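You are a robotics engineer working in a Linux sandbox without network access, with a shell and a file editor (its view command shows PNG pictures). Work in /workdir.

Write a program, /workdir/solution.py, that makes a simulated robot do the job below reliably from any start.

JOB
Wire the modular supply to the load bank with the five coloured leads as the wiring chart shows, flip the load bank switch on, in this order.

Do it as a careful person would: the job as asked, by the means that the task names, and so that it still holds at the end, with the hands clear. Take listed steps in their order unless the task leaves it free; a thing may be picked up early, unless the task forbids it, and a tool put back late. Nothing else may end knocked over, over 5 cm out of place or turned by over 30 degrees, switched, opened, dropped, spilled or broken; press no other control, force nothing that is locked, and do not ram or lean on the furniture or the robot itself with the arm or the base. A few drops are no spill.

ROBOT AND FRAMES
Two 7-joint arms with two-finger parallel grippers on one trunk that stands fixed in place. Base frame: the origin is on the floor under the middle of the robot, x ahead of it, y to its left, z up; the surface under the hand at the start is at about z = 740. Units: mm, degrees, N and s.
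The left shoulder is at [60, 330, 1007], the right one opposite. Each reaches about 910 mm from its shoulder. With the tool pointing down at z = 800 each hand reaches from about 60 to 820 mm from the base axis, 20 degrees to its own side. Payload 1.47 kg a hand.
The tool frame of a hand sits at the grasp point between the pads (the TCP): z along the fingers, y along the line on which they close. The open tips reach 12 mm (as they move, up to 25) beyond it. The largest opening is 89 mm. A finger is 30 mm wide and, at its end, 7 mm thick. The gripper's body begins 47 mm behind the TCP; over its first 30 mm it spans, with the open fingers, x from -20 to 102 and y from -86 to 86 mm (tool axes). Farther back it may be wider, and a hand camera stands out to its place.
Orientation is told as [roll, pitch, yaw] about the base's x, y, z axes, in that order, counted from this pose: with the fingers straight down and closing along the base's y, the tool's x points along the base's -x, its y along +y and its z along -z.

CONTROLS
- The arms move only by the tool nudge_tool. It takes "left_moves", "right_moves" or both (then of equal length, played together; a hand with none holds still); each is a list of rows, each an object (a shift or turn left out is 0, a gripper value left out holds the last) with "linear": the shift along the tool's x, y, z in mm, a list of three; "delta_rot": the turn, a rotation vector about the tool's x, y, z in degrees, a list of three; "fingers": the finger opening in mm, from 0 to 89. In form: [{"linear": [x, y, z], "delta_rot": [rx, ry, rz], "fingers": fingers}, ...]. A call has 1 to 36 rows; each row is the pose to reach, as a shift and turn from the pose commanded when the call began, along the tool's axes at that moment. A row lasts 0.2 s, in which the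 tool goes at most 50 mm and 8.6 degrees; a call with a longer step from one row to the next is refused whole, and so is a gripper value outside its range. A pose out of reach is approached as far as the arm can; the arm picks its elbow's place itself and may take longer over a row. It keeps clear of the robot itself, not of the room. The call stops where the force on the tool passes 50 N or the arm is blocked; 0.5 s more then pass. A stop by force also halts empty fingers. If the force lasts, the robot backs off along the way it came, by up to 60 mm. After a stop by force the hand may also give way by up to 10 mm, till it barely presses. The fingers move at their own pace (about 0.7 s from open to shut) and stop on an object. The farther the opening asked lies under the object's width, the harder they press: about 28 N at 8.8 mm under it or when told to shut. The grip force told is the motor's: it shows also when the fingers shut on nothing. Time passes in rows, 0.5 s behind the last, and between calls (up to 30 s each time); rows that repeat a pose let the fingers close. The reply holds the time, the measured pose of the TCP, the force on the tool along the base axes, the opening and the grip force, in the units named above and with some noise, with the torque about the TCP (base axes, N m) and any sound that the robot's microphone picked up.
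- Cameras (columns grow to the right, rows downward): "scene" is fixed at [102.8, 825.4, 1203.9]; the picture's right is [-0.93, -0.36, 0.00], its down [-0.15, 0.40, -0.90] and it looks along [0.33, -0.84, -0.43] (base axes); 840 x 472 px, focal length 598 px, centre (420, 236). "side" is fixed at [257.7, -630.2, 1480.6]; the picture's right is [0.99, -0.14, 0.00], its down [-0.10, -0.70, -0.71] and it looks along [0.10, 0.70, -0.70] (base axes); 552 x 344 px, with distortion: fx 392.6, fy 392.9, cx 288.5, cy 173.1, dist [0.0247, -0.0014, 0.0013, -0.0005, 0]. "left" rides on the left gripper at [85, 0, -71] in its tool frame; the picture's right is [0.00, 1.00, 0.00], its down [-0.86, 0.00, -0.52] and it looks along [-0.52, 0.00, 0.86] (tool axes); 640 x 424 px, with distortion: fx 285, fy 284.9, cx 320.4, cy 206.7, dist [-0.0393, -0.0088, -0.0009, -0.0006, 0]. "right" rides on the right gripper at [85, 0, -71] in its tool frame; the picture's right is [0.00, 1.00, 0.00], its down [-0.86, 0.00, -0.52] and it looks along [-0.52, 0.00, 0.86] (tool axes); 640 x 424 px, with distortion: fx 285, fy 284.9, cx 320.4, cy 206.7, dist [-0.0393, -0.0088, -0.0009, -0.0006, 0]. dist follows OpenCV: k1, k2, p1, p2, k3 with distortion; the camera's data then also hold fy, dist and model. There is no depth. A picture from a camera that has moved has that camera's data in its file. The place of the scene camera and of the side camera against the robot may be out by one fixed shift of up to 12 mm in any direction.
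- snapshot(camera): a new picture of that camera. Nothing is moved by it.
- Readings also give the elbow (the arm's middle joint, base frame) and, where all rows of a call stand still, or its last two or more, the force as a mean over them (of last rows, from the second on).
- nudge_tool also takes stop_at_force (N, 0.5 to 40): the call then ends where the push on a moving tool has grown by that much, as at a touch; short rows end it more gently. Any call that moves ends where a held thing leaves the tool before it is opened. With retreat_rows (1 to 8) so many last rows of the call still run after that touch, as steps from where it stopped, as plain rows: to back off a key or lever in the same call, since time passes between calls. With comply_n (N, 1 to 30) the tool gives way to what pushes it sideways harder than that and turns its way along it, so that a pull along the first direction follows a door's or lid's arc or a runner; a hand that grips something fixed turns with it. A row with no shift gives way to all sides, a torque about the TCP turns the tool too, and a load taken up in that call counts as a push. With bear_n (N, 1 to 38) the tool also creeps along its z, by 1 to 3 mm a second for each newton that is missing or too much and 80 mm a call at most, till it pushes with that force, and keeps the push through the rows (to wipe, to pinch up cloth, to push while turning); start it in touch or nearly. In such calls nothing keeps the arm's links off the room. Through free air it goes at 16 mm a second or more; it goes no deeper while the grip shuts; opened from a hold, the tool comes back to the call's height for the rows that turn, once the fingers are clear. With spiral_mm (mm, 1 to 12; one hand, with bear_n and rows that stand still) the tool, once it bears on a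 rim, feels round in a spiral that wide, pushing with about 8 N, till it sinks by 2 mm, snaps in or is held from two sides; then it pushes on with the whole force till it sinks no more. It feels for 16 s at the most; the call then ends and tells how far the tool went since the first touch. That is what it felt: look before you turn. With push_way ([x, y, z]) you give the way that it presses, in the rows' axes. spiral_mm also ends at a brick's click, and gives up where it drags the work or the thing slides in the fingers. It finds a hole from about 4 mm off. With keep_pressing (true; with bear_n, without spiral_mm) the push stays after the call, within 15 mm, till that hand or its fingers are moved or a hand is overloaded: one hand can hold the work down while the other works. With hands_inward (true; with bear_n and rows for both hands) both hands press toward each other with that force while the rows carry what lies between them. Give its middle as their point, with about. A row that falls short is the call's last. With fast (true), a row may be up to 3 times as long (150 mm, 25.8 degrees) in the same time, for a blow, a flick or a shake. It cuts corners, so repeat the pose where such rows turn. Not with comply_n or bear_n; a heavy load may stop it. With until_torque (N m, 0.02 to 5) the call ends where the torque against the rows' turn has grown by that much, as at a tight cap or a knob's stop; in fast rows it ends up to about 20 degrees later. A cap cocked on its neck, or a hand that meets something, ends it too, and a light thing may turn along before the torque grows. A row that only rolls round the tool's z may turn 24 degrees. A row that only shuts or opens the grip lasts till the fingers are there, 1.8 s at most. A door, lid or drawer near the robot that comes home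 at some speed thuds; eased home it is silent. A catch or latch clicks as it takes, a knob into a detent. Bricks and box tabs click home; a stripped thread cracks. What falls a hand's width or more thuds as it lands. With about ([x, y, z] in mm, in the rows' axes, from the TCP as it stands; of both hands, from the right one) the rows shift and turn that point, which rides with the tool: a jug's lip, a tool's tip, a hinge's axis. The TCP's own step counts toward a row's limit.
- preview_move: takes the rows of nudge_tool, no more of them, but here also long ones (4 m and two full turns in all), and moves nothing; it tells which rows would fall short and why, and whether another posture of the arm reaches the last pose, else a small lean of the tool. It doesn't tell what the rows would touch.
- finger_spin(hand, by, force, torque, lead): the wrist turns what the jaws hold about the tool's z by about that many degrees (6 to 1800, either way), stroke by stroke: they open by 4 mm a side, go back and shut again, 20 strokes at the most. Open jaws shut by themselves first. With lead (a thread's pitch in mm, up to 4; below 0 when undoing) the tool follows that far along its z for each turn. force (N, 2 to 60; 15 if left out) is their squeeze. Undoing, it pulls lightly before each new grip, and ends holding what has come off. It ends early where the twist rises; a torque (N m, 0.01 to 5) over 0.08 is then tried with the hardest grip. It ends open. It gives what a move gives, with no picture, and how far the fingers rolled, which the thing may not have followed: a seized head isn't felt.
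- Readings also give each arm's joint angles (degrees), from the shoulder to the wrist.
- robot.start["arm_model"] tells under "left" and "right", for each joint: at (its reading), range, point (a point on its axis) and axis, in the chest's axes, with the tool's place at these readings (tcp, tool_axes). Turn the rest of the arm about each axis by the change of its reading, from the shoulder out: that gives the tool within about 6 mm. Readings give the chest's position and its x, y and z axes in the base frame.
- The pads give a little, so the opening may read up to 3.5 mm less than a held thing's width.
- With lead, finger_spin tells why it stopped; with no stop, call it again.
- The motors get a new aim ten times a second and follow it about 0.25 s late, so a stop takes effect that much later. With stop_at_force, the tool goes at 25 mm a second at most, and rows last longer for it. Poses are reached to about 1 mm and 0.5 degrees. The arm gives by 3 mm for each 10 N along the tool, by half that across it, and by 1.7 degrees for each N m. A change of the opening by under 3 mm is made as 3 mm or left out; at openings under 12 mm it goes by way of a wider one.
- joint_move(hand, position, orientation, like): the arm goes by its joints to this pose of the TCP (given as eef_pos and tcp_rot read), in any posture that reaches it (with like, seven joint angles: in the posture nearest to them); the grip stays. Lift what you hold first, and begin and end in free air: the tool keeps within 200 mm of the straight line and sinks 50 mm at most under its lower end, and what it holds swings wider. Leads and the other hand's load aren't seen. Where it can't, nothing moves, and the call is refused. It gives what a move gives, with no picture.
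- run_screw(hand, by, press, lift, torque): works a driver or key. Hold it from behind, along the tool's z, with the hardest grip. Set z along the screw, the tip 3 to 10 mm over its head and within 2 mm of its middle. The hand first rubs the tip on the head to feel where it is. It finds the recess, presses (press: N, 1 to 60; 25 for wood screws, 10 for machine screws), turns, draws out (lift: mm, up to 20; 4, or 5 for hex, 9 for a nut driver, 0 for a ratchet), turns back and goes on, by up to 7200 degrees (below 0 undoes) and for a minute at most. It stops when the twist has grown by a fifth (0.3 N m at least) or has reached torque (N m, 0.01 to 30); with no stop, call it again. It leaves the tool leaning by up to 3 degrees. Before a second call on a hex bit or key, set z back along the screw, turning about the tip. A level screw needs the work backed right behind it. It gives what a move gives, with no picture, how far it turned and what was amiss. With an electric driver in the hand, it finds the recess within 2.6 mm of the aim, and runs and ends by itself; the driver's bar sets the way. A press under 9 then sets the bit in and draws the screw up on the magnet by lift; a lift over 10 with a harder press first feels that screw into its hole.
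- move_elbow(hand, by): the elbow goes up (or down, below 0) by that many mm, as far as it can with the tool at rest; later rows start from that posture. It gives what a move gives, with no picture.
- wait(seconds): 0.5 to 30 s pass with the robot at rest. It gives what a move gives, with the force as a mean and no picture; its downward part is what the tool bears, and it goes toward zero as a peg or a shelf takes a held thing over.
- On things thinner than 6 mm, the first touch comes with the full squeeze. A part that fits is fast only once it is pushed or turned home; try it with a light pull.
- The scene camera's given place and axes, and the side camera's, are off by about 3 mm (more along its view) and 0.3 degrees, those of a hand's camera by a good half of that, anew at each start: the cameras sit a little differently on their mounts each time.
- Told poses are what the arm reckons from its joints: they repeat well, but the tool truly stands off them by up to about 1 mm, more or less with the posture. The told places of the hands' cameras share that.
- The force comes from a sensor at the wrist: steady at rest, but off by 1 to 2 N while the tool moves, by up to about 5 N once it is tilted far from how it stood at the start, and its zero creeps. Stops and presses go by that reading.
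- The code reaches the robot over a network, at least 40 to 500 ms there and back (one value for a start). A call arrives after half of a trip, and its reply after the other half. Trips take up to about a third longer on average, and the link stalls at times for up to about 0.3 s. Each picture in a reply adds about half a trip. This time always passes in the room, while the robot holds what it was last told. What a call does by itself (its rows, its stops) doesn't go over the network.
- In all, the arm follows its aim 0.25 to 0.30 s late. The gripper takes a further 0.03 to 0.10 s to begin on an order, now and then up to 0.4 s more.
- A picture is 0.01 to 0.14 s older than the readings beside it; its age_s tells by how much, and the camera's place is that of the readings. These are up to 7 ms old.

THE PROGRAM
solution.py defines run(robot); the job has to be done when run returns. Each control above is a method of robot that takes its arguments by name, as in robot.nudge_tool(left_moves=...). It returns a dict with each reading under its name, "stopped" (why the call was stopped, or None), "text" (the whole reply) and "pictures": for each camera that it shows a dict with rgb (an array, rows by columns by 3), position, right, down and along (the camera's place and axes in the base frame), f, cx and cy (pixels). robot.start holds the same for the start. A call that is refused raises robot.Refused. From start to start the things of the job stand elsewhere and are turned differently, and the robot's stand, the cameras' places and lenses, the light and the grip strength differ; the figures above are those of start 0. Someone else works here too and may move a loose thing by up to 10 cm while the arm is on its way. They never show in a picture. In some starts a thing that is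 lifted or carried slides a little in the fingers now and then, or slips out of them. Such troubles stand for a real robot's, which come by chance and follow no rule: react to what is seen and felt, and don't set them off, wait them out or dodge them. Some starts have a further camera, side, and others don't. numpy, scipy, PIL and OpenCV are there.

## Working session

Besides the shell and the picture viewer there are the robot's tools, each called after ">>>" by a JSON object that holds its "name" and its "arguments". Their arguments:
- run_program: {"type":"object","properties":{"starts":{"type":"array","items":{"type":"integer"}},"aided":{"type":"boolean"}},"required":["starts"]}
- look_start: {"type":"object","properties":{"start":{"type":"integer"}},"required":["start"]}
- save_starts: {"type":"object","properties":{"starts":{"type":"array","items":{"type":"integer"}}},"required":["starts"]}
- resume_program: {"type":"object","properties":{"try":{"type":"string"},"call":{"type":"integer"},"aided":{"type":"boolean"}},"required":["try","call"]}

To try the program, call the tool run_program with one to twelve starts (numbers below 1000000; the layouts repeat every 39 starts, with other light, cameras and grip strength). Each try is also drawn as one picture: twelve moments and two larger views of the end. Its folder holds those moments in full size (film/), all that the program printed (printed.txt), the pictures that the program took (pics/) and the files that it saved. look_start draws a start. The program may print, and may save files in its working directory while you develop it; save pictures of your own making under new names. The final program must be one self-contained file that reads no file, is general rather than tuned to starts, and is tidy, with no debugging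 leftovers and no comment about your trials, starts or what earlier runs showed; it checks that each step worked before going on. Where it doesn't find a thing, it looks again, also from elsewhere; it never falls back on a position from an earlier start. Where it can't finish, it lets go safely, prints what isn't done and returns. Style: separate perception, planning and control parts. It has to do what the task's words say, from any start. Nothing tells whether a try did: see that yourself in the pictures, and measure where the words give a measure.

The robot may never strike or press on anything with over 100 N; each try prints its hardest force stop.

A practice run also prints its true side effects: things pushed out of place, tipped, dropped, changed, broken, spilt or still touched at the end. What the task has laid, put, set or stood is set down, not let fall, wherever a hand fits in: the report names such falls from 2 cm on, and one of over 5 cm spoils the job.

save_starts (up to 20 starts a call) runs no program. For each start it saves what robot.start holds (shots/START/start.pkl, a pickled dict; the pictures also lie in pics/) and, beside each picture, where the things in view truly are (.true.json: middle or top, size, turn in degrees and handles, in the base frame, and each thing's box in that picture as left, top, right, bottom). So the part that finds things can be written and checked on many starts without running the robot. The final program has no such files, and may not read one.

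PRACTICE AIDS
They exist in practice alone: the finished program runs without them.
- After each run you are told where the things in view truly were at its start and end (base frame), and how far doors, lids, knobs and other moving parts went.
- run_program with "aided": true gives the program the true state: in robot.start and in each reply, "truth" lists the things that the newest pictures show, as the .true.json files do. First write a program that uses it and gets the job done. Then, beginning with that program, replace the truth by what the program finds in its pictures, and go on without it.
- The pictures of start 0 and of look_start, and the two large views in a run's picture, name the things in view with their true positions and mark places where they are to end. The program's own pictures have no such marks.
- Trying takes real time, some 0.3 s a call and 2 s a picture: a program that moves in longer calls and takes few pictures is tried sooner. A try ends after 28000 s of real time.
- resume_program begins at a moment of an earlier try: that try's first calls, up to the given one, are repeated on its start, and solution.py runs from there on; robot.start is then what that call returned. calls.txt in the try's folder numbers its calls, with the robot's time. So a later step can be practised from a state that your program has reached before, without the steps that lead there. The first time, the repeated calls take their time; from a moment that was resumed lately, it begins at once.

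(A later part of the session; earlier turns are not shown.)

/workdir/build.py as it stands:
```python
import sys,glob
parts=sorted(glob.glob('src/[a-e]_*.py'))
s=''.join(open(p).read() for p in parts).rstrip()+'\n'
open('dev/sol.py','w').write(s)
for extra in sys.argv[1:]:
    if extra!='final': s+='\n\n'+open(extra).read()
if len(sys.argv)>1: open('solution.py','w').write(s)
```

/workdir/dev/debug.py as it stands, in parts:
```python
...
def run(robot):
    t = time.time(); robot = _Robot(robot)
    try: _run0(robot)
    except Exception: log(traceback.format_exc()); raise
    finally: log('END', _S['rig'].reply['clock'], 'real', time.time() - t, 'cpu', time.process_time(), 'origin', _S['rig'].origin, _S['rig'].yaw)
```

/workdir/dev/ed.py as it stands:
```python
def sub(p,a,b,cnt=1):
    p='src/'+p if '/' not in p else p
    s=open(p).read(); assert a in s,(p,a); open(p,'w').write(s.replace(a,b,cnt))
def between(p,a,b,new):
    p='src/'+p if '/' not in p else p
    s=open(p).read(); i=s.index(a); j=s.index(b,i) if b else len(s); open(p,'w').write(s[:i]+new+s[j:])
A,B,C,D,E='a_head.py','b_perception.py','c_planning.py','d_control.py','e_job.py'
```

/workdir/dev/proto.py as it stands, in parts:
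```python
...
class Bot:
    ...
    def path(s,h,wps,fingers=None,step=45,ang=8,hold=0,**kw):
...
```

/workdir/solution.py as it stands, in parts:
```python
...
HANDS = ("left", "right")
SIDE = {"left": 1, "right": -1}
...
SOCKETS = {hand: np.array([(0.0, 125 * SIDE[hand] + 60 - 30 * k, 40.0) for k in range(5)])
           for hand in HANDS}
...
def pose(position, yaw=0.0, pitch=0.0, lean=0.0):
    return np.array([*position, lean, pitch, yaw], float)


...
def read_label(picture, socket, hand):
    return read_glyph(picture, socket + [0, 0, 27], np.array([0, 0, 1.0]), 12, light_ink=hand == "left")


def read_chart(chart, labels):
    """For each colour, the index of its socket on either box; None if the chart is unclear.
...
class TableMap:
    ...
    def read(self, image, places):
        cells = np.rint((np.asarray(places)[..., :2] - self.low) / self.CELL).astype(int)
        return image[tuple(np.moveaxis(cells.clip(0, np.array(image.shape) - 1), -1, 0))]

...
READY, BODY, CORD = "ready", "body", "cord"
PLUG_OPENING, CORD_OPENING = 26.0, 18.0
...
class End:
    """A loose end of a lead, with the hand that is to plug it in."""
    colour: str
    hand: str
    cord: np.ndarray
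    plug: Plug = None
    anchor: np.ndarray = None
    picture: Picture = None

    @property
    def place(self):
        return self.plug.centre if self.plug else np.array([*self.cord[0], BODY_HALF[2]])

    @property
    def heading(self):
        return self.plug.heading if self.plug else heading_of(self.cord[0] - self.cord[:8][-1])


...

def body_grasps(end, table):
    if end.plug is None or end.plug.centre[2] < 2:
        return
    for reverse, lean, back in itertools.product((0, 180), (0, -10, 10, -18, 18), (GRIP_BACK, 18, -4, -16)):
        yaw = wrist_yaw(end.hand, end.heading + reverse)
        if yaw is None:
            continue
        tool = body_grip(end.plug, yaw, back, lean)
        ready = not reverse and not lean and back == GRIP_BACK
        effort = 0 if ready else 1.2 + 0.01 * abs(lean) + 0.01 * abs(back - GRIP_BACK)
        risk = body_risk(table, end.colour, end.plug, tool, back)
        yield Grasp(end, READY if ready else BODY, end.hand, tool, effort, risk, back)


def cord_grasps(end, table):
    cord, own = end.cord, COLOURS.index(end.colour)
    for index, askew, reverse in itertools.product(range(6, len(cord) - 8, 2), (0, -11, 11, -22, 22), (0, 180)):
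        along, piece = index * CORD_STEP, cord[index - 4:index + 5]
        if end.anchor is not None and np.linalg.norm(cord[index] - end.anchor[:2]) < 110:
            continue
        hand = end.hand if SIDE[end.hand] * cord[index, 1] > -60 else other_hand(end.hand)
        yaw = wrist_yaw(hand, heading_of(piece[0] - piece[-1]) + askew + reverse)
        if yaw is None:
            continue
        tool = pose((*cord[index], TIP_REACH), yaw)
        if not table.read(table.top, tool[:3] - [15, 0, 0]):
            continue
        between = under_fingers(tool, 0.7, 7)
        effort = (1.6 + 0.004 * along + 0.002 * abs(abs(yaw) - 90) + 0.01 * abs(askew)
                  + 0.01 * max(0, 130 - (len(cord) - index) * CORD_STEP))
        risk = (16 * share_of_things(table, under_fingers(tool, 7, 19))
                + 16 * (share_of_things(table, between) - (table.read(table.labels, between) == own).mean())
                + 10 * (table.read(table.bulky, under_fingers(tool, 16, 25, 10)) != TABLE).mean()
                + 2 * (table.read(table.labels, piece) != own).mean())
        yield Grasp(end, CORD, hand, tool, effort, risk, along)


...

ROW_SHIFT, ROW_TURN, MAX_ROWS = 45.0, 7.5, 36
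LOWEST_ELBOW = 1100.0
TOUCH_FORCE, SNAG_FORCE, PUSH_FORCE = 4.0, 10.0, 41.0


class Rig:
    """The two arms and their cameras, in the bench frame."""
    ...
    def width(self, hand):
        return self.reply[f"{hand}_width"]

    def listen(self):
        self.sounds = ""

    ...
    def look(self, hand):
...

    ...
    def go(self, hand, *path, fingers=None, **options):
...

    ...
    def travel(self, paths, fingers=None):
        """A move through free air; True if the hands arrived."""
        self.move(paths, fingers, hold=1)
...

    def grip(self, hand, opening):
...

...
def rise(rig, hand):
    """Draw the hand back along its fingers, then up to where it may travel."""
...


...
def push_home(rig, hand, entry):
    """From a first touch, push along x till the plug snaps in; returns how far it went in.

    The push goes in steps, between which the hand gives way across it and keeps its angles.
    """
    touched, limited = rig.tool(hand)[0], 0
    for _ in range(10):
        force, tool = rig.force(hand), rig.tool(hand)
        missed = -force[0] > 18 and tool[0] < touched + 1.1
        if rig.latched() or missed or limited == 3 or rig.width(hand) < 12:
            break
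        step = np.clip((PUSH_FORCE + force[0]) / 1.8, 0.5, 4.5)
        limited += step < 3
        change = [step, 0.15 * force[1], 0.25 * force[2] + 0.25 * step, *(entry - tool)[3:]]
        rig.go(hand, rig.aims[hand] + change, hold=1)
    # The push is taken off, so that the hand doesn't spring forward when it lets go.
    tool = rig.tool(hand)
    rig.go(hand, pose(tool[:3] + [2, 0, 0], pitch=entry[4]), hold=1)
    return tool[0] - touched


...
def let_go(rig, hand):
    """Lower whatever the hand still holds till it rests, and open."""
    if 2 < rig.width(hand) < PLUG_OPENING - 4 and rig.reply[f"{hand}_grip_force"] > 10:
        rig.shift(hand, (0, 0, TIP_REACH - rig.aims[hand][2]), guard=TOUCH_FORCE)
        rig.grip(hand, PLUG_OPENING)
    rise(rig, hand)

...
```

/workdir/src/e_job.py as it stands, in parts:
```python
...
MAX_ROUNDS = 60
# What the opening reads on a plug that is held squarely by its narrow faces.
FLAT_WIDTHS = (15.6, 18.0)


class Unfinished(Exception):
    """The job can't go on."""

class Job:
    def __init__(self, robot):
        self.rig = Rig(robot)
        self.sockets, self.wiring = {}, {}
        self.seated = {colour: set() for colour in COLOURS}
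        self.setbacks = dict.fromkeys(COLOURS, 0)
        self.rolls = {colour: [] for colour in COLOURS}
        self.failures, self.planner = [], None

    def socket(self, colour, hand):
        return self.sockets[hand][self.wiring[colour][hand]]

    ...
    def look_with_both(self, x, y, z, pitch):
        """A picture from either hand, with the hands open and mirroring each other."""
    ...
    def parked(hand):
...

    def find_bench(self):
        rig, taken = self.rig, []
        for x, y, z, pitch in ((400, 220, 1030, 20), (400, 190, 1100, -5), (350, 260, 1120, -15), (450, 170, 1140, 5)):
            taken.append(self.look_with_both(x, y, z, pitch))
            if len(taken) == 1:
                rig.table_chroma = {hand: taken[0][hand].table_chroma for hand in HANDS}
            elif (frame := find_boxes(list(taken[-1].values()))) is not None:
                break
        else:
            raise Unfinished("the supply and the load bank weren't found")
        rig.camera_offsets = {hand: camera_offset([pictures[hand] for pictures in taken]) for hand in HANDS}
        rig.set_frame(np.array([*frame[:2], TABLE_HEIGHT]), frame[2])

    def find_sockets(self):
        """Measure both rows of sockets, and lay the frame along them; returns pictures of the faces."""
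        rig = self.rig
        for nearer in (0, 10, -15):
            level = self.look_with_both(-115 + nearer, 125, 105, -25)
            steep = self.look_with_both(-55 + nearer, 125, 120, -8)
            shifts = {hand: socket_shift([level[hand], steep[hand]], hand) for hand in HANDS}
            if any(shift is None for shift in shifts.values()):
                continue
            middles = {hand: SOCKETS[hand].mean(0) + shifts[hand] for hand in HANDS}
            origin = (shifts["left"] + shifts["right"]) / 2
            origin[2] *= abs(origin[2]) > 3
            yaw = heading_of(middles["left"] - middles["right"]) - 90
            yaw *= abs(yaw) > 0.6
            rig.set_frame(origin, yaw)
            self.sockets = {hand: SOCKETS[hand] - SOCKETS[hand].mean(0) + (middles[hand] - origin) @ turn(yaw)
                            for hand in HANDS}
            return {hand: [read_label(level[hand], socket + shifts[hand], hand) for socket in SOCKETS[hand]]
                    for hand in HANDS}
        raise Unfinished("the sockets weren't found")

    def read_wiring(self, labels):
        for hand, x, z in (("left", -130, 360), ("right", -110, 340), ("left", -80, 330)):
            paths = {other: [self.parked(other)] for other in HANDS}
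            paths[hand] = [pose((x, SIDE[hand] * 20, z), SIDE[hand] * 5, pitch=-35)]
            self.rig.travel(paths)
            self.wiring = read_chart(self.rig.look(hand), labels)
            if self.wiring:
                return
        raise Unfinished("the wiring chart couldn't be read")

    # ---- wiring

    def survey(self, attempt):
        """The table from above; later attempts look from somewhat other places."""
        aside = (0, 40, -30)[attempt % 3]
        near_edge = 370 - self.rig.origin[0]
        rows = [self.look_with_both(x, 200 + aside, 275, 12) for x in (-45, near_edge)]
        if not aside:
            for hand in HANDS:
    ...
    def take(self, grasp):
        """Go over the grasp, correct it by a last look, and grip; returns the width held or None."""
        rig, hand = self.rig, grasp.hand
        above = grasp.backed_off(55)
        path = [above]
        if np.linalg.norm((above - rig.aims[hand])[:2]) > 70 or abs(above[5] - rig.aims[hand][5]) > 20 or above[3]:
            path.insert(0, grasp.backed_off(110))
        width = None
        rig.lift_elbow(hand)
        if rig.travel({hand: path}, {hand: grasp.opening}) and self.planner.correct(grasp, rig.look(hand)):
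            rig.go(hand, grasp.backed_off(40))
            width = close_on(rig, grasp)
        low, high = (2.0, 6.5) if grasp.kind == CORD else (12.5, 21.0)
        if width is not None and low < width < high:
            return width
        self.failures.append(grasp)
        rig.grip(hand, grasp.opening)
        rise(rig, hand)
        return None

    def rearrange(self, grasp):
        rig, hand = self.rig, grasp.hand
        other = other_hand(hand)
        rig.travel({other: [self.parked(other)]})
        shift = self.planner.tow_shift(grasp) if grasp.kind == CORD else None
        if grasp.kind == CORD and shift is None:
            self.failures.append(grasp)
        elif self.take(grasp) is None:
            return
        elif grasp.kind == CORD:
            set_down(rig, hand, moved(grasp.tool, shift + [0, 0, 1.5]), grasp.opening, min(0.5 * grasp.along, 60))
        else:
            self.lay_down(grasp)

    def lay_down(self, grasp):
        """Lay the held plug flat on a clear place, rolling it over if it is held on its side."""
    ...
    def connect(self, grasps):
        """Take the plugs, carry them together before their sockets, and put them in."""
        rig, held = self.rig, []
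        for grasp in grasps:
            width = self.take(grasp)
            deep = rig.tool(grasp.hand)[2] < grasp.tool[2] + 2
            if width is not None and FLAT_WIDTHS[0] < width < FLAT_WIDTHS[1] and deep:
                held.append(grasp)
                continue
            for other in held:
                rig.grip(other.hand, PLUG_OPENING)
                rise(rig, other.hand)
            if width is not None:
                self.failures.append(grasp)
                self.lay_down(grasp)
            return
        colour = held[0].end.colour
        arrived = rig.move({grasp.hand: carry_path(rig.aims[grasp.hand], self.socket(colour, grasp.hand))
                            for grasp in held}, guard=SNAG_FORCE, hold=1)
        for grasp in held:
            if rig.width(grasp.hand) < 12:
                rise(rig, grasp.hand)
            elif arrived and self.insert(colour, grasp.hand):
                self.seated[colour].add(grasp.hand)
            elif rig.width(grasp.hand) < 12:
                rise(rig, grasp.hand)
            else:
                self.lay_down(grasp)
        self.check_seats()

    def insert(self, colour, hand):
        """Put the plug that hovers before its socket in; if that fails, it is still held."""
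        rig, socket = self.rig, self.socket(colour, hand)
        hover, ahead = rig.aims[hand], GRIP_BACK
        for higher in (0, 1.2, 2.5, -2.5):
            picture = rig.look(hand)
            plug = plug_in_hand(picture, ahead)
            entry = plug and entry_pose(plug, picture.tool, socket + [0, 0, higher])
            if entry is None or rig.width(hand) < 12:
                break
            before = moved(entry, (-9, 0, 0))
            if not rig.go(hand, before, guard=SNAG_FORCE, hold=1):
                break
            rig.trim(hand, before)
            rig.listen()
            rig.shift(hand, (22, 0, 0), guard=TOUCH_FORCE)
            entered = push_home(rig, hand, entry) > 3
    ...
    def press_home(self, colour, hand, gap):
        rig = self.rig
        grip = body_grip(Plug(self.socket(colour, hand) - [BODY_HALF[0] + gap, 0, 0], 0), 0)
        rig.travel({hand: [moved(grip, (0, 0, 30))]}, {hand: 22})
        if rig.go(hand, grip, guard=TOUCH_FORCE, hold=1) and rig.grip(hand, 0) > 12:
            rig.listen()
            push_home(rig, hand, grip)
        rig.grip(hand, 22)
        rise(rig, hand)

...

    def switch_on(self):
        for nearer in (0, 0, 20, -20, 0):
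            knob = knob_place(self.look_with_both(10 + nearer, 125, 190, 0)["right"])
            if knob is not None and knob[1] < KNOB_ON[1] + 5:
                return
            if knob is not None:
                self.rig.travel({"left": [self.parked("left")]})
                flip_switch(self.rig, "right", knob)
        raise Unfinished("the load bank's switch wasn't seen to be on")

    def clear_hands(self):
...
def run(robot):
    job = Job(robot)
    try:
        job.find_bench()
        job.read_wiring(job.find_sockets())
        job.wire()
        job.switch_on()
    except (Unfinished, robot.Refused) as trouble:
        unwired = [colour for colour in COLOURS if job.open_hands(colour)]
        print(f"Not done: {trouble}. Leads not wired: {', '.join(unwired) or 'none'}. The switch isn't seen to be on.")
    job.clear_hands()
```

```bash
cd /workdir && cp -r src /tmp/src_v2 && python3 - <<'E'
import sys; sys.path.insert(0,'dev')
from ed import *
sub(D,"45.0, 7.5, 36","45.0, 7.2, 36")
sub(E,'''        """Measure both rows of sockets, and lay the frame along them; returns pictures of the faces."""''',
      '''        """Measure both rows of sockets, and lay the frame along them."""''')
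sub(E,'''            return {hand: [read_label(level[hand], socket + shifts[hand], hand) for socket in SOCKETS[hand]]
                    for hand in HANDS}
''','''            return
''')
between(E,"    def read_wiring(","    # ---- wiring",'''    def read_wiring(self):
        """Read the labels over the sockets and then the chart; each attempt looks from elsewhere."""
        for nearer, hand, x, z in ((0, "left", -130, 360), (12, "right", -110, 340), (-12, "left", -80, 330)):
            faces = self.look_with_both(-115 + nearer, 125, 105, -25)
            labels = {side: [read_label(faces[side], socket, side) for socket in self.sockets[side]] for side in HANDS}
            paths = {side: [self.parked(side)] for side in HANDS}
            paths[hand] = [pose((x, SIDE[hand] * 20, z), SIDE[hand] * 5, pitch=-35)]
            self.rig.travel(paths)
            self.wiring = read_chart(self.rig.look(hand), labels)
            if self.wiring:
                return
        raise Unfinished("the wiring chart couldn't be read")

''')
sub(E,'''        for grasp in held:
            if rig.width(grasp.hand) < 12:
                rise(rig, grasp.hand)
            elif arrived and self.insert(colour, grasp.hand):
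                self.seated[colour].add(grasp.hand)
            elif rig.width(grasp.hand) < 12:
                rise(rig, grasp.hand)
            else:
                self.lay_down(grasp)
''','''        for grasp in held:
            if arrived and rig.holds_plug(grasp.hand) and self.insert(colour, grasp.hand):
                self.seated[colour].add(grasp.hand)
            elif rig.holds_plug(grasp.hand):
                self.lay_down(grasp)
            else:
                rise(rig, grasp.hand)
''')
sub(E,"if entry is None or rig.width(hand) < 12:","if entry is None or not rig.holds_plug(hand):")
sub(E,'''        if rig.go(hand, grip, guard=TOUCH_FORCE, hold=1) and rig.grip(hand, 0) > 12:''',
      '''        if rig.go(hand, grip, guard=TOUCH_FORCE, hold=1) and rig.grip(hand, 0) > PLUG_WIDTHS[0]:''')
sub(E,"low, high = (2.0, 6.5) if grasp.kind == CORD else (12.5, 21.0)","low, high = CORD_WIDTHS if grasp.kind == CORD else PLUG_WIDTHS")
sub(E,'''# What the opening reads on a plug that is held squarely by its narrow faces.
FLAT_WIDTHS = (15.6, 18.0)
''','')
sub(D,'''TOUCH_FORCE, SNAG_FORCE, PUSH_FORCE = 4.0, 10.0, 41.0
''','''TOUCH_FORCE, SNAG_FORCE, PUSH_FORCE = 4.0, 10.0, 41.0
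# What the opening reads on a cord, on a plug, and on a plug held squarely by its narrow faces.
CORD_WIDTHS, PLUG_WIDTHS, FLAT_WIDTHS = (2.0, 6.5), (12.5, 21.0), (15.6, 18.0)
''')
sub(D,'''    def listen(self):''','''    def holds_plug(self, hand):
        return PLUG_WIDTHS[0] < self.width(hand) < PLUG_WIDTHS[1]

    def listen(self):''')
sub(D,"limited == 3 or rig.width(hand) < 12:","limited == 3 or not rig.holds_plug(hand):")
sub(D,'''    if 2 < rig.width(hand) < PLUG_OPENING - 4 and''','''    if CORD_WIDTHS[0] < rig.width(hand) < PLUG_WIDTHS[1] and''')
sub(E,"        job.read_wiring(job.find_sockets())\n","        job.find_sockets()\n        job.read_wiring()\n")
sub(E,'''    job.clear_hands()''','''    finally:
        job.clear_hands()''')
sub(E,'''class Job:
''','''class Job:
    """The steps of the job, and what is known so far of the bench and the leads."""

''')
sub(E,'''    def find_bench(self):
''','''    def find_bench(self):
        """Find the boxes from high up; the same pictures calibrate the hands' cameras."""
''')
sub(E,'''    def rearrange(self, grasp):
''','''    def rearrange(self, grasp):
        """Bring an end to a better place, by towing its cord or by carrying its plug."""
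''')
sub(E,'''    def switch_on(self):
''','''    def switch_on(self):
        """Look at the knob and flip it, till it is seen to stand at ON."""
''')
sub(C,'''def body_grasps(end, table):
''','''def body_grasps(end, table):
    """The ways to take that end by its plug."""
''')
sub(C,'''def cord_grasps(end, table):
''','''def cord_grasps(end, table):
    """The ways to take that end by its cord."""
''')
sub(C,'''    """A loose end of a lead, with the hand that is to plug it in."""''','''    """A loose end of a lead, with the hand that is to plug it in and the socket that holds the other end."""''')
E
python3 build.py dev/debug.py && python3 -c "import ast;ast.parse(open('solution.py').read())" && awk 'length>120 {print FILENAME": "FNR": "length}' src/*.py; tail -22 src/e_job.py
```

```text
        raise Unfinished("the load bank's switch wasn't seen to be on")

    def clear_hands(self):
        if self.sockets:
            for hand in HANDS:
                let_go(self.rig, hand)
            self.rig.travel({hand: [self.parked(hand)] for hand in HANDS}, dict.fromkeys(HANDS, OPEN))


def run(robot):
    job = Job(robot)
    try:
        job.find_bench()
        job.find_sockets()
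        job.read_wiring()
        job.wire()
        job.switch_on()
    except (Unfinished, robot.Refused) as trouble:
        unwired = [colour for colour in COLOURS if job.open_hands(colour)]
        print(f"Not done: {trouble}. Leads not wired: {', '.join(unwired) or 'none'}. The switch isn't seen to be on.")
    finally:
        job.clear_hands()
```

>>> {"name": "run_program", "arguments": {"starts": [1000,1001,1002,1003,1004,1005,1006,1007,1008,1009,1010,1011], "aided": false}}

```text
start 1000: the program ran to its end; ended at 495 s after 317 calls; force stops 0; side effects: none; picture: runs/019_start1000/film.png
truly, at the start (base frame, mm): red supply lead middle [529.0, 30.0, 743.0]; red lead plug middle [525.0, 256.0, 747.0], turned -12.0 degrees; red lead plug middle [528.0, -194.0, 747.0], turned 163.0 degrees; yellow supply lead middle [557.0, 116.0, 744.0]; yellow lead plug middle [594.0, 344.0, 747.0], turned -12.0 degrees; yellow lead plug middle [493.0, -106.0, 747.0], turned 160.0 degrees; blue supply lead middle [463.0, -26.0, 743.0]; blue lead plug middle [436.0, 206.0, 747.0], turned 6.0 degrees; blue lead plug middle [486.0, -258.0, 747.0], turned -174.0 degrees; white supply lead middle [428.0, 33.0, 747.0]; white lead plug middle [458.0, 262.0, 749.0], turned -14.0 degrees; white lead plug middle [433.0, -199.0, 747.0], turned -175.0 degrees; orange supply lead middle [378.0, 99.0, 743.0]; orange lead plug middle [394.0, 332.0, 747.0], turned -4.0 degrees; orange lead plug middle [368.0, -134.0, 747.0], turned 177.0 degrees; load bank switch middle [628.0, -23.0, 833.0], slid to 0.0 (shut 0.0, open 24.0)
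truly, at the end (base frame, mm): red supply lead middle [484.0, 123.0, 761.0]; red lead plug middle [576.0, 275.0, 780.0], turned -89.0 degrees; red lead plug middle [576.0, -35.0, 780.0], turned -91.0 degrees; yellow supply lead middle [485.0, 121.0, 758.0]; yellow lead plug middle [576.0, 245.0, 780.0], turned -91.0 degrees; yellow lead plug middle [576.0, 25.0, 780.0], turned -89.0 degrees; blue supply lead middle [483.0, 57.0, 762.0]; blue lead plug middle [575.0, 214.0, 780.0], turned -87.0 degrees; blue lead plug middle [576.0, -95.0, 780.0], turned -90.0 degrees; white supply lead middle [461.0, 85.0, 761.0]; white lead plug middle [576.0, 185.0, 780.0], turned -91.0 degrees; white lead plug middle [576.0, -5.0, 779.0], turned -90.0 degrees; orange supply lead middle [464.0, 43.0, 762.0]; orange lead plug middle [576.0, 155.0, 780.0], turned -90.0 degrees; orange lead plug middle [576.0, -65.0, 779.0], turned -90.0 degrees; load bank switch middle [628.0, -47.0, 833.0], slid to 24.0 (shut 0.0, open 24.0)
truly, parts that move: load bank switch slides from 0 (shut) to 24 (open) mm: 0 at the start, 0 to 24 on the way, 24 at the end

start 1001: the program ran to its end; ended at 536 s after 397 calls; force stops 0; side effects: none; picture: runs/019_start1001/film.png
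truly, at the start (base frame, mm): red supply lead middle [550.0, -1.0, 743.0]; red lead plug middle [562.0, 232.0, 747.0], turned -3.0 degrees; red lead plug middle [538.0, -234.0, 747.0], turned 177.0 degrees; yellow supply lead middle [479.0, 31.0, 743.0]; yellow lead plug middle [485.0, 263.0, 747.0], turned -6.0 degrees; yellow lead plug middle [499.0, -201.0, 747.0], turned -171.0 degrees; blue supply lead middle [507.0, 195.0, 743.0]; blue lead plug middle [513.0, 428.0, 747.0], turned -2.0 degrees; blue lead plug middle [501.0, -38.0, 747.0], turned -180.0 degrees; white supply lead middle [370.0, -12.0, 743.0]; white lead plug middle [401.0, 219.0, 747.0], turned -8.0 degrees; white lead plug middle [338.0, -243.0, 747.0], turned 172.0 degrees; orange supply lead middle [444.0, 154.0, 743.0]; orange lead plug middle [440.0, 387.0, 747.0], turned 1.0 degrees; orange lead plug middle [458.0, -79.0, 747.0], turned -178.0 degrees; load bank switch middle [628.0, -23.0, 833.0], slid to 0.0 (shut 0.0, open 24.0)
truly, at the end (base frame, mm): red supply lead middle [484.0, 123.0, 759.0]; red lead plug middle [576.0, 275.0, 779.0], turned -89.0 degrees; red lead plug middle [576.0, -34.0, 780.0], turned -91.0 degrees; yellow supply lead middle [482.0, 115.0, 760.0]; yellow lead plug middle [576.0, 245.0, 780.0], turned -90.0 degrees; yellow lead plug middle [576.0, 25.0, 780.0], turned -90.0 degrees; blue supply lead middle [485.0, 63.0, 760.0]; blue lead plug middle [576.0, 215.0, 780.0], turned -90.0 degrees; blue lead plug middle [576.0, -94.0, 780.0], turned -91.0 degrees; white supply lead middle [461.0, 92.0, 759.0]; white lead plug middle [575.0, 185.0, 780.0], turned -90.0 degrees; white lead plug middle [576.0, -5.0, 780.0], turned -90.0 degrees; orange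 supply lead middle [467.0, 67.0, 763.0]; orange lead plug middle [576.0, 155.0, 780.0], turned -90.0 degrees; orange lead plug middle [576.0, -64.0, 780.0], turned -92.0 degrees; load bank switch middle [628.0, -47.0, 833.0], slid to 24.0 (shut 0.0, open 24.0)
truly, parts that move: load bank switch slides from 0 (shut) to 24 (open) mm: 0 at the start, 0 to 24 on the way, 24 at the end

start 1002: the program ran to its end; ended at 476 s after 332 calls; force stops 0; side effects: none; picture: runs/019_start1002/film.png
truly, at the start (base frame, mm): red supply lead middle [559.0, 67.0, 743.0]; red lead plug middle [575.0, 300.0, 747.0], turned -4.0 degrees; red lead plug middle [543.0, -165.0, 747.0], turned 176.0 degrees; yellow supply lead middle [516.0, 110.0, 745.0]; yellow lead plug middle [488.0, 339.0, 747.0], turned 15.0 degrees; yellow lead plug middle [490.0, -118.0, 747.0], turned 170.0 degrees; blue supply lead middle [344.0, -93.0, 743.0]; blue lead plug middle [275.0, 116.0, 722.0], turned 30.0 degrees; blue lead plug middle [345.0, -322.0, 747.0], turned 176.0 degrees; white supply lead middle [480.0, 154.0, 744.0]; white lead plug middle [532.0, 372.0, 747.0], turned 6.0 degrees; white lead plug middle [364.0, -46.0, 752.0], turned 143.0 degrees; orange supply lead middle [385.0, 94.0, 743.0]; orange lead plug middle [362.0, 326.0, 747.0], turned 6.0 degrees; orange lead plug middle [412.0, -137.0, 747.0], turned -174.0 degrees; load bank switch middle [628.0, -73.0, 833.0], slid to 0.0 (shut 0.0, open 24.0)
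truly, at the end (base frame, mm): red supply lead middle [492.0, 52.0, 758.0]; red lead plug middle [576.0, 225.0, 780.0], turned -89.0 degrees; red lead plug middle [576.0, -85.0, 780.0], turned -89.0 degrees; yellow supply lead middle [486.0, 46.0, 759.0]; yellow lead plug middle [576.0, 195.0, 780.0], turned -89.0 degrees; yellow lead plug middle [576.0, -25.0, 780.0], turned -90.0 degrees; blue supply lead middle [487.0, 5.0, 763.0]; blue lead plug middle [576.0, 165.0, 780.0], turned -89.0 degrees; blue lead plug middle [576.0, -145.0, 780.0], turned -90.0 degrees; white supply lead middle [502.0, 61.0, 758.0]; white lead plug middle [576.0, 135.0, 780.0], turned -91.0 degrees; white lead plug middle [576.0, -55.0, 780.0], turned -90.0 degrees; orange supply lead middle [464.0, -8.0, 760.0]; orange lead plug middle [576.0, 105.0, 780.0], turned -90.0 degrees; orange lead plug middle [576.0, -115.0, 780.0], turned -90.0 degrees; load bank switch middle [628.0, -97.0, 833.0], slid to 24.0 (shut 0.0, open 24.0)
truly, parts that move: load bank switch slides from 0 (shut) to 24 (open) mm: 0 at the start, 0 to 24 on the way, 24 at the end

start 1003: the program ran to its end; ended at 520 s after 388 calls; force stops 0; side effects: none; picture: runs/019_start1003/film.png
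truly, at the start (base frame, mm): red supply lead middle [468.0, 6.0, 743.0]; red lead plug middle [476.0, 239.0, 747.0], turned -3.0 degrees; red lead plug middle [485.0, -226.0, 747.0], turned -167.0 degrees; yellow supply lead middle [393.0, -46.0, 744.0]; yellow lead plug middle [365.0, 183.0, 748.0], turned 18.0 degrees; yellow lead plug middle [388.0, -279.0, 747.0], turned -179.0 degrees; blue supply lead middle [448.0, 150.0, 743.0]; blue lead plug middle [435.0, 383.0, 747.0], turned 3.0 degrees; blue lead plug middle [459.0, -83.0, 747.0], turned -177.0 degrees; white supply lead middle [368.0, 24.0, 743.0]; white lead plug middle [425.0, 250.0, 748.0], turned -17.0 degrees; white lead plug middle [329.0, -206.0, 747.0], turned 172.0 degrees; orange supply lead middle [261.0, 76.0, 743.0]; orange lead plug middle [275.0, 308.0, 747.0], turned -3.0 degrees; orange lead plug middle [250.0, -158.0, 747.0], turned 177.0 degrees; load bank switch middle [528.0, -73.0, 833.0], slid to 0.0 (shut 0.0, open 24.0)
truly, at the end (base frame, mm): red supply lead middle [388.0, 64.0, 760.0]; red lead plug middle [476.0, 225.0, 780.0], turned -90.0 degrees; red lead plug middle [476.0, -84.0, 780.0], turned -91.0 degrees; yellow supply lead middle [372.0, 62.0, 757.0]; yellow lead plug middle [476.0, 195.0, 780.0], turned -88.0 degrees; yellow lead plug middle [476.0, -25.0, 780.0], turned -89.0 degrees; blue supply lead middle [402.0, 26.0, 764.0]; blue lead plug middle [476.0, 166.0, 780.0], turned -93.0 degrees; blue lead plug middle [476.0, -145.0, 780.0], turned -89.0 degrees; white supply lead middle [362.0, 35.0, 758.0]; white lead plug middle [476.0, 135.0, 780.0], turned -90.0 degrees; white lead plug middle [476.0, -55.0, 780.0], turned -90.0 degrees; orange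 supply lead middle [364.0, -7.0, 763.0]; orange lead plug middle [476.0, 105.0, 780.0], turned -90.0 degrees; orange lead plug middle [476.0, -115.0, 780.0], turned -90.0 degrees; load bank switch middle [528.0, -97.0, 833.0], slid to 24.0 (shut 0.0, open 24.0)
truly, parts that move: load bank switch slides from 0 (shut) to 24 (open) mm: 0 at the start, 0 to 24 on the way, 24 at the end

start 1004: the program ran to its end; ended at 431 s after 315 calls; force stops 0; side effects: none; picture: runs/019_start1004/film.png
truly, at the start (base frame, mm): red supply lead middle [545.0, 4.0, 743.0]; red lead plug middle [548.0, 237.0, 747.0], turned -1.0 degrees; red lead plug middle [541.0, -229.0, 747.0], turned 179.0 degrees; yellow supply lead middle [420.0, -93.0, 743.0]; yellow lead plug middle [453.0, 137.0, 747.0], turned -5.0 degrees; yellow lead plug middle [371.0, -321.0, 747.0], turned 167.0 degrees; blue supply lead middle [472.0, 143.0, 743.0]; blue lead plug middle [487.0, 376.0, 747.0], turned -4.0 degrees; blue lead plug middle [453.0, -90.0, 747.0], turned 175.0 degrees; white supply lead middle [425.0, 75.0, 743.0]; white lead plug middle [441.0, 308.0, 747.0], turned -3.0 degrees; white lead plug middle [392.0, -156.0, 747.0], turned 169.0 degrees; orange supply lead middle [360.0, -8.0, 743.0]; orange lead plug middle [369.0, 224.0, 747.0], turned -2.0 degrees; orange lead plug middle [355.0, -242.0, 747.0], turned 178.0 degrees; load bank switch middle [628.0, -73.0, 833.0], slid to 0.0 (shut 0.0, open 24.0)
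truly, at the end (base frame, mm): red supply lead middle [488.0, 70.0, 761.0]; red lead plug middle [576.0, 225.0, 780.0], turned -90.0 degrees; red lead plug middle [575.0, -84.0, 780.0], turned -90.0 degrees; yellow supply lead middle [471.0, 82.0, 760.0]; yellow lead plug middle [576.0, 195.0, 780.0], turned -90.0 degrees; yellow lead plug middle [576.0, -25.0, 780.0], turned -89.0 degrees; blue supply lead middle [485.0, 16.0, 758.0]; blue lead plug middle [576.0, 165.0, 780.0], turned -90.0 degrees; blue lead plug middle [575.0, -144.0, 780.0], turned -91.0 degrees; white supply lead middle [461.0, 36.0, 759.0]; white lead plug middle [576.0, 135.0, 780.0], turned -90.0 degrees; white lead plug middle [576.0, -55.0, 780.0], turned -90.0 degrees; orange supply lead middle [464.0, -7.0, 762.0]; orange lead plug middle [576.0, 105.0, 780.0], turned -90.0 degrees; orange lead plug middle [576.0, -115.0, 780.0], turned -90.0 degrees; load bank switch middle [628.0, -97.0, 833.0], slid to 24.0 (shut 0.0, open 24.0)
truly, parts that move: load bank switch slides from 0 (shut) to 24 (open) mm: 0 at the start, 0 to 24 on the way, 24 at the end

start 1005: the program ran to its end; ended at 520 s after 364 calls; force stops 0; side effects: none; picture: runs/019_start1005/film.png
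truly, at the start (base frame, mm): red supply lead middle [435.0, -76.0, 744.0]; red lead plug middle [476.0, 154.0, 748.0], turned -11.0 degrees; red lead plug middle [397.0, -306.0, 747.0], turned 170.0 degrees; yellow supply lead middle [506.0, 93.0, 743.0]; yellow lead plug middle [503.0, 326.0, 747.0], turned 0.0 degrees; yellow lead plug middle [506.0, -140.0, 747.0], turned -180.0 degrees; blue supply lead middle [465.0, 11.0, 743.0]; blue lead plug middle [423.0, 241.0, 747.0], turned 10.0 degrees; blue lead plug middle [503.0, -219.0, 747.0], turned -170.0 degrees; white supply lead middle [353.0, -27.0, 743.0]; white lead plug middle [355.0, 207.0, 747.0], turned 0.0 degrees; white lead plug middle [351.0, -260.0, 747.0], turned 180.0 degrees; orange supply lead middle [320.0, 51.0, 743.0]; orange lead plug middle [330.0, 283.0, 747.0], turned -2.0 degrees; orange lead plug middle [312.0, -183.0, 747.0], turned 178.0 degrees; load bank switch middle [578.0, -123.0, 833.0], slid to 0.0 (shut 0.0, open 24.0)
truly, at the end (base frame, mm): red supply lead middle [433.0, 22.0, 760.0]; red lead plug middle [526.0, 175.0, 780.0], turned -90.0 degrees; red lead plug middle [526.0, -135.0, 780.0], turned -90.0 degrees; yellow supply lead middle [431.0, 9.0, 766.0]; yellow lead plug middle [526.0, 145.0, 780.0], turned 90.0 degrees; yellow lead plug middle [526.0, -75.0, 780.0], turned 90.0 degrees; blue supply lead middle [434.0, -39.0, 758.0]; blue lead plug middle [526.0, 115.0, 780.0], turned -89.0 degrees; blue lead plug middle [526.0, -194.0, 779.0], turned -93.0 degrees; white supply lead middle [412.0, -14.0, 759.0]; white lead plug middle [526.0, 85.0, 780.0], turned -90.0 degrees; white lead plug middle [526.0, -105.0, 780.0], turned -90.0 degrees; orange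 supply lead middle [414.0, -57.0, 762.0]; orange lead plug middle [526.0, 55.0, 780.0], turned -90.0 degrees; orange lead plug middle [526.0, -165.0, 780.0], turned -90.0 degrees; load bank switch middle [578.0, -147.0, 833.0], slid to 24.0 (shut 0.0, open 24.0)
truly, parts that move: load bank switch slides from 0 (shut) to 24 (open) mm: 0 at the start, 0 to 24 on the way, 24 at the end

start 1006: the program ran to its end; ended at 409 s after 316 calls; force stops 0; side effects: none; picture: runs/019_start1006/film.png
truly, at the start (base frame, mm): red supply lead middle [461.0, -41.0, 743.0]; red lead plug middle [444.0, 192.0, 747.0], turned 4.0 degrees; red lead plug middle [477.0, -273.0, 747.0], turned -176.0 degrees; yellow supply lead middle [398.0, -8.0, 743.0]; yellow lead plug middle [374.0, 224.0, 747.0], turned 6.0 degrees; yellow lead plug middle [419.0, -240.0, 747.0], turned -175.0 degrees; blue supply lead middle [274.0, -60.0, 743.0]; blue lead plug middle [271.0, 161.0, 747.0], turned 20.0 degrees; blue lead plug middle [231.0, -282.0, 747.0], turned -178.0 degrees; white supply lead middle [331.0, 74.0, 743.0]; white lead plug middle [304.0, 305.0, 747.0], turned 6.0 degrees; white lead plug middle [356.0, -158.0, 747.0], turned -174.0 degrees; orange supply lead middle [251.0, -4.0, 745.0]; orange lead plug middle [260.0, 226.0, 747.0], turned -7.0 degrees; orange lead plug middle [302.0, -226.0, 747.0], turned -156.0 degrees; load bank switch middle [528.0, -73.0, 833.0], slid to 0.0 (shut 0.0, open 24.0)
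truly, at the end (base frame, mm): red supply lead middle [384.0, 75.0, 757.0]; red lead plug middle [475.0, 224.0, 779.0], turned -87.0 degrees; red lead plug middle [475.0, -84.0, 780.0], turned -93.0 degrees; yellow supply lead middle [368.0, 88.0, 759.0]; yellow lead plug middle [476.0, 195.0, 779.0], turned -90.0 degrees; yellow lead plug middle [476.0, -25.0, 780.0], turned -90.0 degrees; blue supply lead middle [382.0, 9.0, 768.0]; blue lead plug middle [476.0, 165.0, 780.0], turned -90.0 degrees; blue lead plug middle [476.0, -145.0, 780.0], turned -90.0 degrees; white supply lead middle [361.0, 34.0, 759.0]; white lead plug middle [476.0, 135.0, 779.0], turned -90.0 degrees; white lead plug middle [476.0, -55.0, 780.0], turned -90.0 degrees; orange supply lead middle [364.0, -9.0, 761.0]; orange lead plug middle [476.0, 105.0, 780.0], turned -90.0 degrees; orange lead plug middle [476.0, -115.0, 780.0], turned -90.0 degrees; load bank switch middle [528.0, -97.0, 833.0], slid to 24.0 (shut 0.0, open 24.0)
truly, parts that move: load bank switch slides from 0 (shut) to 24 (open) mm: 0 at the start, 0 to 24 on the way, 24 at the end

start 1007: the program ran to its end; ended at 1046 s after 815 calls; force stops 1, the hardest at 58 N; side effects: none; picture: runs/019_start1007/film.png
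truly, at the start (base frame, mm): red supply lead middle [406.0, -7.0, 745.0]; red lead plug middle [404.0, 224.0, 747.0], turned -8.0 degrees; red lead plug middle [422.0, -238.0, 747.0], turned -180.0 degrees; yellow supply lead middle [373.0, -40.0, 744.0]; yellow lead plug middle [449.0, 177.0, 748.0], turned -27.0 degrees; yellow lead plug middle [320.0, -266.0, 747.0], turned 163.0 degrees; blue supply lead middle [396.0, 162.0, 743.0]; blue lead plug middle [334.0, 388.0, 747.0], turned 15.0 degrees; blue lead plug middle [451.0, -65.0, 747.0], turned -171.0 degrees; white supply lead middle [318.0, 92.0, 743.0]; white lead plug middle [333.0, 325.0, 747.0], turned -3.0 degrees; white lead plug middle [300.0, -140.0, 747.0], turned 176.0 degrees; orange supply lead middle [248.0, 30.0, 743.0]; orange lead plug middle [263.0, 263.0, 747.0], turned -3.0 degrees; orange lead plug middle [235.0, -203.0, 747.0], turned 177.0 degrees; load bank switch middle [528.0, -73.0, 833.0], slid to 0.0 (shut 0.0, open 24.0)
truly, at the end (base frame, mm): red supply lead middle [383.0, 70.0, 771.0]; red lead plug middle [476.0, 225.0, 780.0], turned -90.0 degrees; red lead plug middle [476.0, -84.0, 780.0], turned -93.0 degrees; yellow supply lead middle [372.0, 60.0, 777.0]; yellow lead plug middle [476.0, 195.0, 781.0], turned -90.0 degrees; yellow lead plug middle [475.0, -26.0, 780.0], turned -86.0 degrees; blue supply lead middle [385.0, 20.0, 771.0]; blue lead plug middle [476.0, 165.0, 779.0], turned -89.0 degrees; blue lead plug middle [476.0, -144.0, 780.0], turned -92.0 degrees; white supply lead middle [365.0, 28.0, 771.0]; white lead plug middle [476.0, 135.0, 780.0], turned -90.0 degrees; white lead plug middle [476.0, -56.0, 780.0], turned -88.0 degrees; orange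 supply lead middle [366.0, 9.0, 769.0]; orange lead plug middle [475.0, 106.0, 780.0], turned -92.0 degrees; orange lead plug middle [476.0, -115.0, 780.0], turned -90.0 degrees; load bank switch middle [528.0, -97.0, 833.0], slid to 24.0 (shut 0.0, open 24.0)
truly, parts that move: load bank switch slides from 0 (shut) to 24 (open) mm: 0 at the start, 0 to 24 on the way, 24 at the end

start 1008: the program ran to its end; ended at 498 s after 370 calls; force stops 0; side effects: none; picture: runs/019_start1008/film.png
truly, at the start (base frame, mm): red supply lead middle [465.0, 117.0, 743.0]; red lead plug middle [491.0, 346.0, 747.0], turned -15.0 degrees; red lead plug middle [442.0, -113.0, 747.0], turned 169.0 degrees; yellow supply lead middle [402.0, -8.0, 743.0]; yellow lead plug middle [418.0, 222.0, 747.0], turned -15.0 degrees; yellow lead plug middle [390.0, -239.0, 747.0], turned 174.0 degrees; blue supply lead middle [327.0, 101.0, 743.0]; blue lead plug middle [324.0, 334.0, 747.0], turned 0.0 degrees; blue lead plug middle [326.0, -132.0, 747.0], turned -180.0 degrees; white supply lead middle [387.0, -75.0, 745.0]; white lead plug middle [474.0, 142.0, 749.0], turned -23.0 degrees; white lead plug middle [327.0, -299.0, 747.0], turned 167.0 degrees; orange supply lead middle [256.0, 9.0, 743.0]; orange lead plug middle [248.0, 242.0, 747.0], turned 2.0 degrees; orange lead plug middle [267.0, -224.0, 747.0], turned -178.0 degrees; load bank switch middle [528.0, -73.0, 833.0], slid to 0.0 (shut 0.0, open 24.0)
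truly, at the end (base frame, mm): red supply lead middle [399.0, 80.0, 756.0]; red lead plug middle [475.0, 226.0, 781.0], turned -94.0 degrees; red lead plug middle [476.0, -85.0, 780.0], turned -90.0 degrees; yellow supply lead middle [398.0, 60.0, 758.0]; yellow lead plug middle [476.0, 195.0, 780.0], turned -90.0 degrees; yellow lead plug middle [476.0, -25.0, 780.0], turned -90.0 degrees; blue supply lead middle [384.0, 9.0, 763.0]; blue lead plug middle [476.0, 165.0, 780.0], turned -89.0 degrees; blue lead plug middle [476.0, -145.0, 780.0], turned -90.0 degrees; white supply lead middle [368.0, 31.0, 756.0]; white lead plug middle [475.0, 136.0, 780.0], turned -92.0 degrees; white lead plug middle [476.0, -55.0, 780.0], turned -91.0 degrees; orange supply lead middle [364.0, -9.0, 761.0]; orange lead plug middle [476.0, 105.0, 781.0], turned -90.0 degrees; orange lead plug middle [476.0, -115.0, 780.0], turned -90.0 degrees; load bank switch middle [528.0, -97.0, 833.0], slid to 24.0 (shut 0.0, open 24.0)
truly, parts that move: load bank switch slides from 0 (shut) to 24 (open) mm: 0 at the start, 0 to 24 on the way, 24 at the end

start 1009: the program ran to its end; ended at 513 s after 394 calls; force stops 0; side effects: none; picture: runs/019_start1009/film.png
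truly, at the start (base frame, mm): red supply lead middle [418.0, 22.0, 743.0]; red lead plug middle [414.0, 251.0, 747.0], turned -7.0 degrees; red lead plug middle [433.0, -207.0, 747.0], turned 175.0 degrees; yellow supply lead middle [425.0, 105.0, 745.0]; yellow lead plug middle [506.0, 323.0, 747.0], turned -21.0 degrees; yellow lead plug middle [384.0, -121.0, 747.0], turned -177.0 degrees; blue supply lead middle [436.0, 99.0, 743.0]; blue lead plug middle [437.0, 332.0, 747.0], turned -6.0 degrees; blue lead plug middle [454.0, -134.0, 747.0], turned -180.0 degrees; white supply lead middle [323.0, -39.0, 743.0]; white lead plug middle [306.0, 193.0, 747.0], turned 4.0 degrees; white lead plug middle [340.0, -272.0, 747.0], turned -176.0 degrees; orange supply lead middle [334.0, 149.0, 743.0]; orange lead plug middle [325.0, 382.0, 747.0], turned 3.0 degrees; orange lead plug middle [347.0, -84.0, 747.0], turned -177.0 degrees; load bank switch middle [528.0, -73.0, 833.0], slid to 0.0 (shut 0.0, open 24.0)
truly, at the end (base frame, mm): red supply lead middle [385.0, 65.0, 757.0]; red lead plug middle [476.0, 225.0, 780.0], turned -89.0 degrees; red lead plug middle [476.0, -84.0, 779.0], turned -91.0 degrees; yellow supply lead middle [395.0, 42.0, 763.0]; yellow lead plug middle [476.0, 194.0, 780.0], turned -88.0 degrees; yellow lead plug middle [475.0, -25.0, 779.0], turned -89.0 degrees; blue supply lead middle [391.0, 16.0, 765.0]; blue lead plug middle [476.0, 166.0, 780.0], turned -93.0 degrees; blue lead plug middle [476.0, -145.0, 781.0], turned -91.0 degrees; white supply lead middle [360.0, 38.0, 761.0]; white lead plug middle [476.0, 135.0, 780.0], turned -90.0 degrees; white lead plug middle [476.0, -55.0, 780.0], turned -90.0 degrees; orange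 supply lead middle [371.0, 19.0, 757.0]; orange lead plug middle [475.0, 106.0, 780.0], turned -94.0 degrees; orange lead plug middle [476.0, -115.0, 780.0], turned -90.0 degrees; load bank switch middle [528.0, -97.0, 833.0], slid to 24.0 (shut 0.0, open 24.0)
truly, parts that move: load bank switch slides from 0 (shut) to 24 (open) mm: 0 at the start, 0 to 24 on the way, 24 at the end

start 1010: the program ran to its end; ended at 380 s after 298 calls; force stops 0; side effects: none; picture: runs/019_start1010/film.png
truly, at the start (base frame, mm): red supply lead middle [371.0, -30.0, 743.0]; red lead plug middle [410.0, 200.0, 747.0], turned -9.0 degrees; red lead plug middle [336.0, -261.0, 747.0], turned 173.0 degrees; yellow supply lead middle [437.0, 80.0, 743.0]; yellow lead plug middle [486.0, 308.0, 747.0], turned -12.0 degrees; yellow lead plug middle [386.0, -148.0, 747.0], turned 168.0 degrees; blue supply lead middle [355.0, 54.0, 743.0]; blue lead plug middle [378.0, 286.0, 747.0], turned -4.0 degrees; blue lead plug middle [309.0, -174.0, 747.0], turned 165.0 degrees; white supply lead middle [278.0, -38.0, 743.0]; white lead plug middle [283.0, 195.0, 747.0], turned -1.0 degrees; white lead plug middle [272.0, -271.0, 747.0], turned 179.0 degrees; orange supply lead middle [238.0, 85.0, 743.0]; orange lead plug middle [244.0, 318.0, 747.0], turned -1.0 degrees; orange lead plug middle [234.0, -148.0, 747.0], turned 179.0 degrees; load bank switch middle [528.0, -73.0, 833.0], slid to 0.0 (shut 0.0, open 24.0)
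truly, at the end (base frame, mm): red supply lead middle [384.0, 73.0, 759.0]; red lead plug middle [476.0, 225.0, 780.0], turned -89.0 degrees; red lead plug middle [476.0, -85.0, 780.0], turned -91.0 degrees; yellow supply lead middle [373.0, 91.0, 760.0]; yellow lead plug middle [476.0, 195.0, 780.0], turned -90.0 degrees; yellow lead plug middle [476.0, -25.0, 780.0], turned -90.0 degrees; blue supply lead middle [384.0, 8.0, 763.0]; blue lead plug middle [476.0, 165.0, 780.0], turned -90.0 degrees; blue lead plug middle [476.0, -145.0, 780.0], turned -91.0 degrees; white supply lead middle [361.0, 35.0, 760.0]; white lead plug middle [476.0, 135.0, 780.0], turned -90.0 degrees; white lead plug middle [476.0, -55.0, 780.0], turned -90.0 degrees; orange supply lead middle [364.0, -7.0, 762.0]; orange lead plug middle [476.0, 105.0, 780.0], turned -90.0 degrees; orange lead plug middle [476.0, -115.0, 780.0], turned -90.0 degrees; load bank switch middle [528.0, -97.0, 833.0], slid to 24.0 (shut 0.0, open 24.0)
truly, parts that move: load bank switch slides from 0 (shut) to 24 (open) mm: 0 at the start, 0 to 24 on the way, 24 at the end

start 1011: the program ran to its end; ended at 467 s after 300 calls; force stops 0; side effects: none; picture: runs/019_start1011/film.png
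truly, at the start (base frame, mm): red supply lead middle [351.0, -113.0, 744.0]; red lead plug middle [440.0, 102.0, 748.0], turned -25.0 degrees; red lead plug middle [294.0, -339.0, 747.0], turned 172.0 degrees; yellow supply lead middle [379.0, -135.0, 745.0]; yellow lead plug middle [370.0, 98.0, 747.0], turned -1.0 degrees; yellow lead plug middle [386.0, -368.0, 747.0], turned -178.0 degrees; blue supply lead middle [405.0, 9.0, 743.0]; blue lead plug middle [411.0, 243.0, 747.0], turned -4.0 degrees; blue lead plug middle [397.0, -223.0, 747.0], turned 178.0 degrees; white supply lead middle [309.0, 57.0, 743.0]; white lead plug middle [334.0, 289.0, 747.0], turned -6.0 degrees; white lead plug middle [284.0, -175.0, 747.0], turned 174.0 degrees; orange supply lead middle [258.0, -5.0, 743.0]; orange lead plug middle [258.0, 228.0, 747.0], turned 0.0 degrees; orange lead plug middle [261.0, -238.0, 747.0], turned -180.0 degrees; load bank switch middle [528.0, -123.0, 833.0], slid to 0.0 (shut 0.0, open 24.0)
truly, at the end (base frame, mm): red supply lead middle [388.0, 18.0, 759.0]; red lead plug middle [476.0, 175.0, 780.0], turned -89.0 degrees; red lead plug middle [476.0, -135.0, 780.0], turned -91.0 degrees; yellow supply lead middle [374.0, 15.0, 760.0]; yellow lead plug middle [476.0, 145.0, 780.0], turned -90.0 degrees; yellow lead plug middle [476.0, -75.0, 780.0], turned -90.0 degrees; blue supply lead middle [385.0, -31.0, 758.0]; blue lead plug middle [476.0, 115.0, 780.0], turned -89.0 degrees; blue lead plug middle [476.0, -195.0, 780.0], turned -90.0 degrees; white supply lead middle [362.0, -15.0, 759.0]; white lead plug middle [476.0, 85.0, 780.0], turned -90.0 degrees; white lead plug middle [476.0, -105.0, 780.0], turned -90.0 degrees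; orange supply lead middle [364.0, -58.0, 762.0]; orange lead plug middle [476.0, 55.0, 780.0], turned -89.0 degrees; orange lead plug middle [476.0, -165.0, 780.0], turned -90.0 degrees; load bank switch middle [528.0, -147.0, 833.0], slid to 24.0 (shut 0.0, open 24.0)
truly, parts that move: load bank switch slides from 0 (shut) to 24 (open) mm: 0 at the start, 0 to 24 on the way, 24 at the end
```

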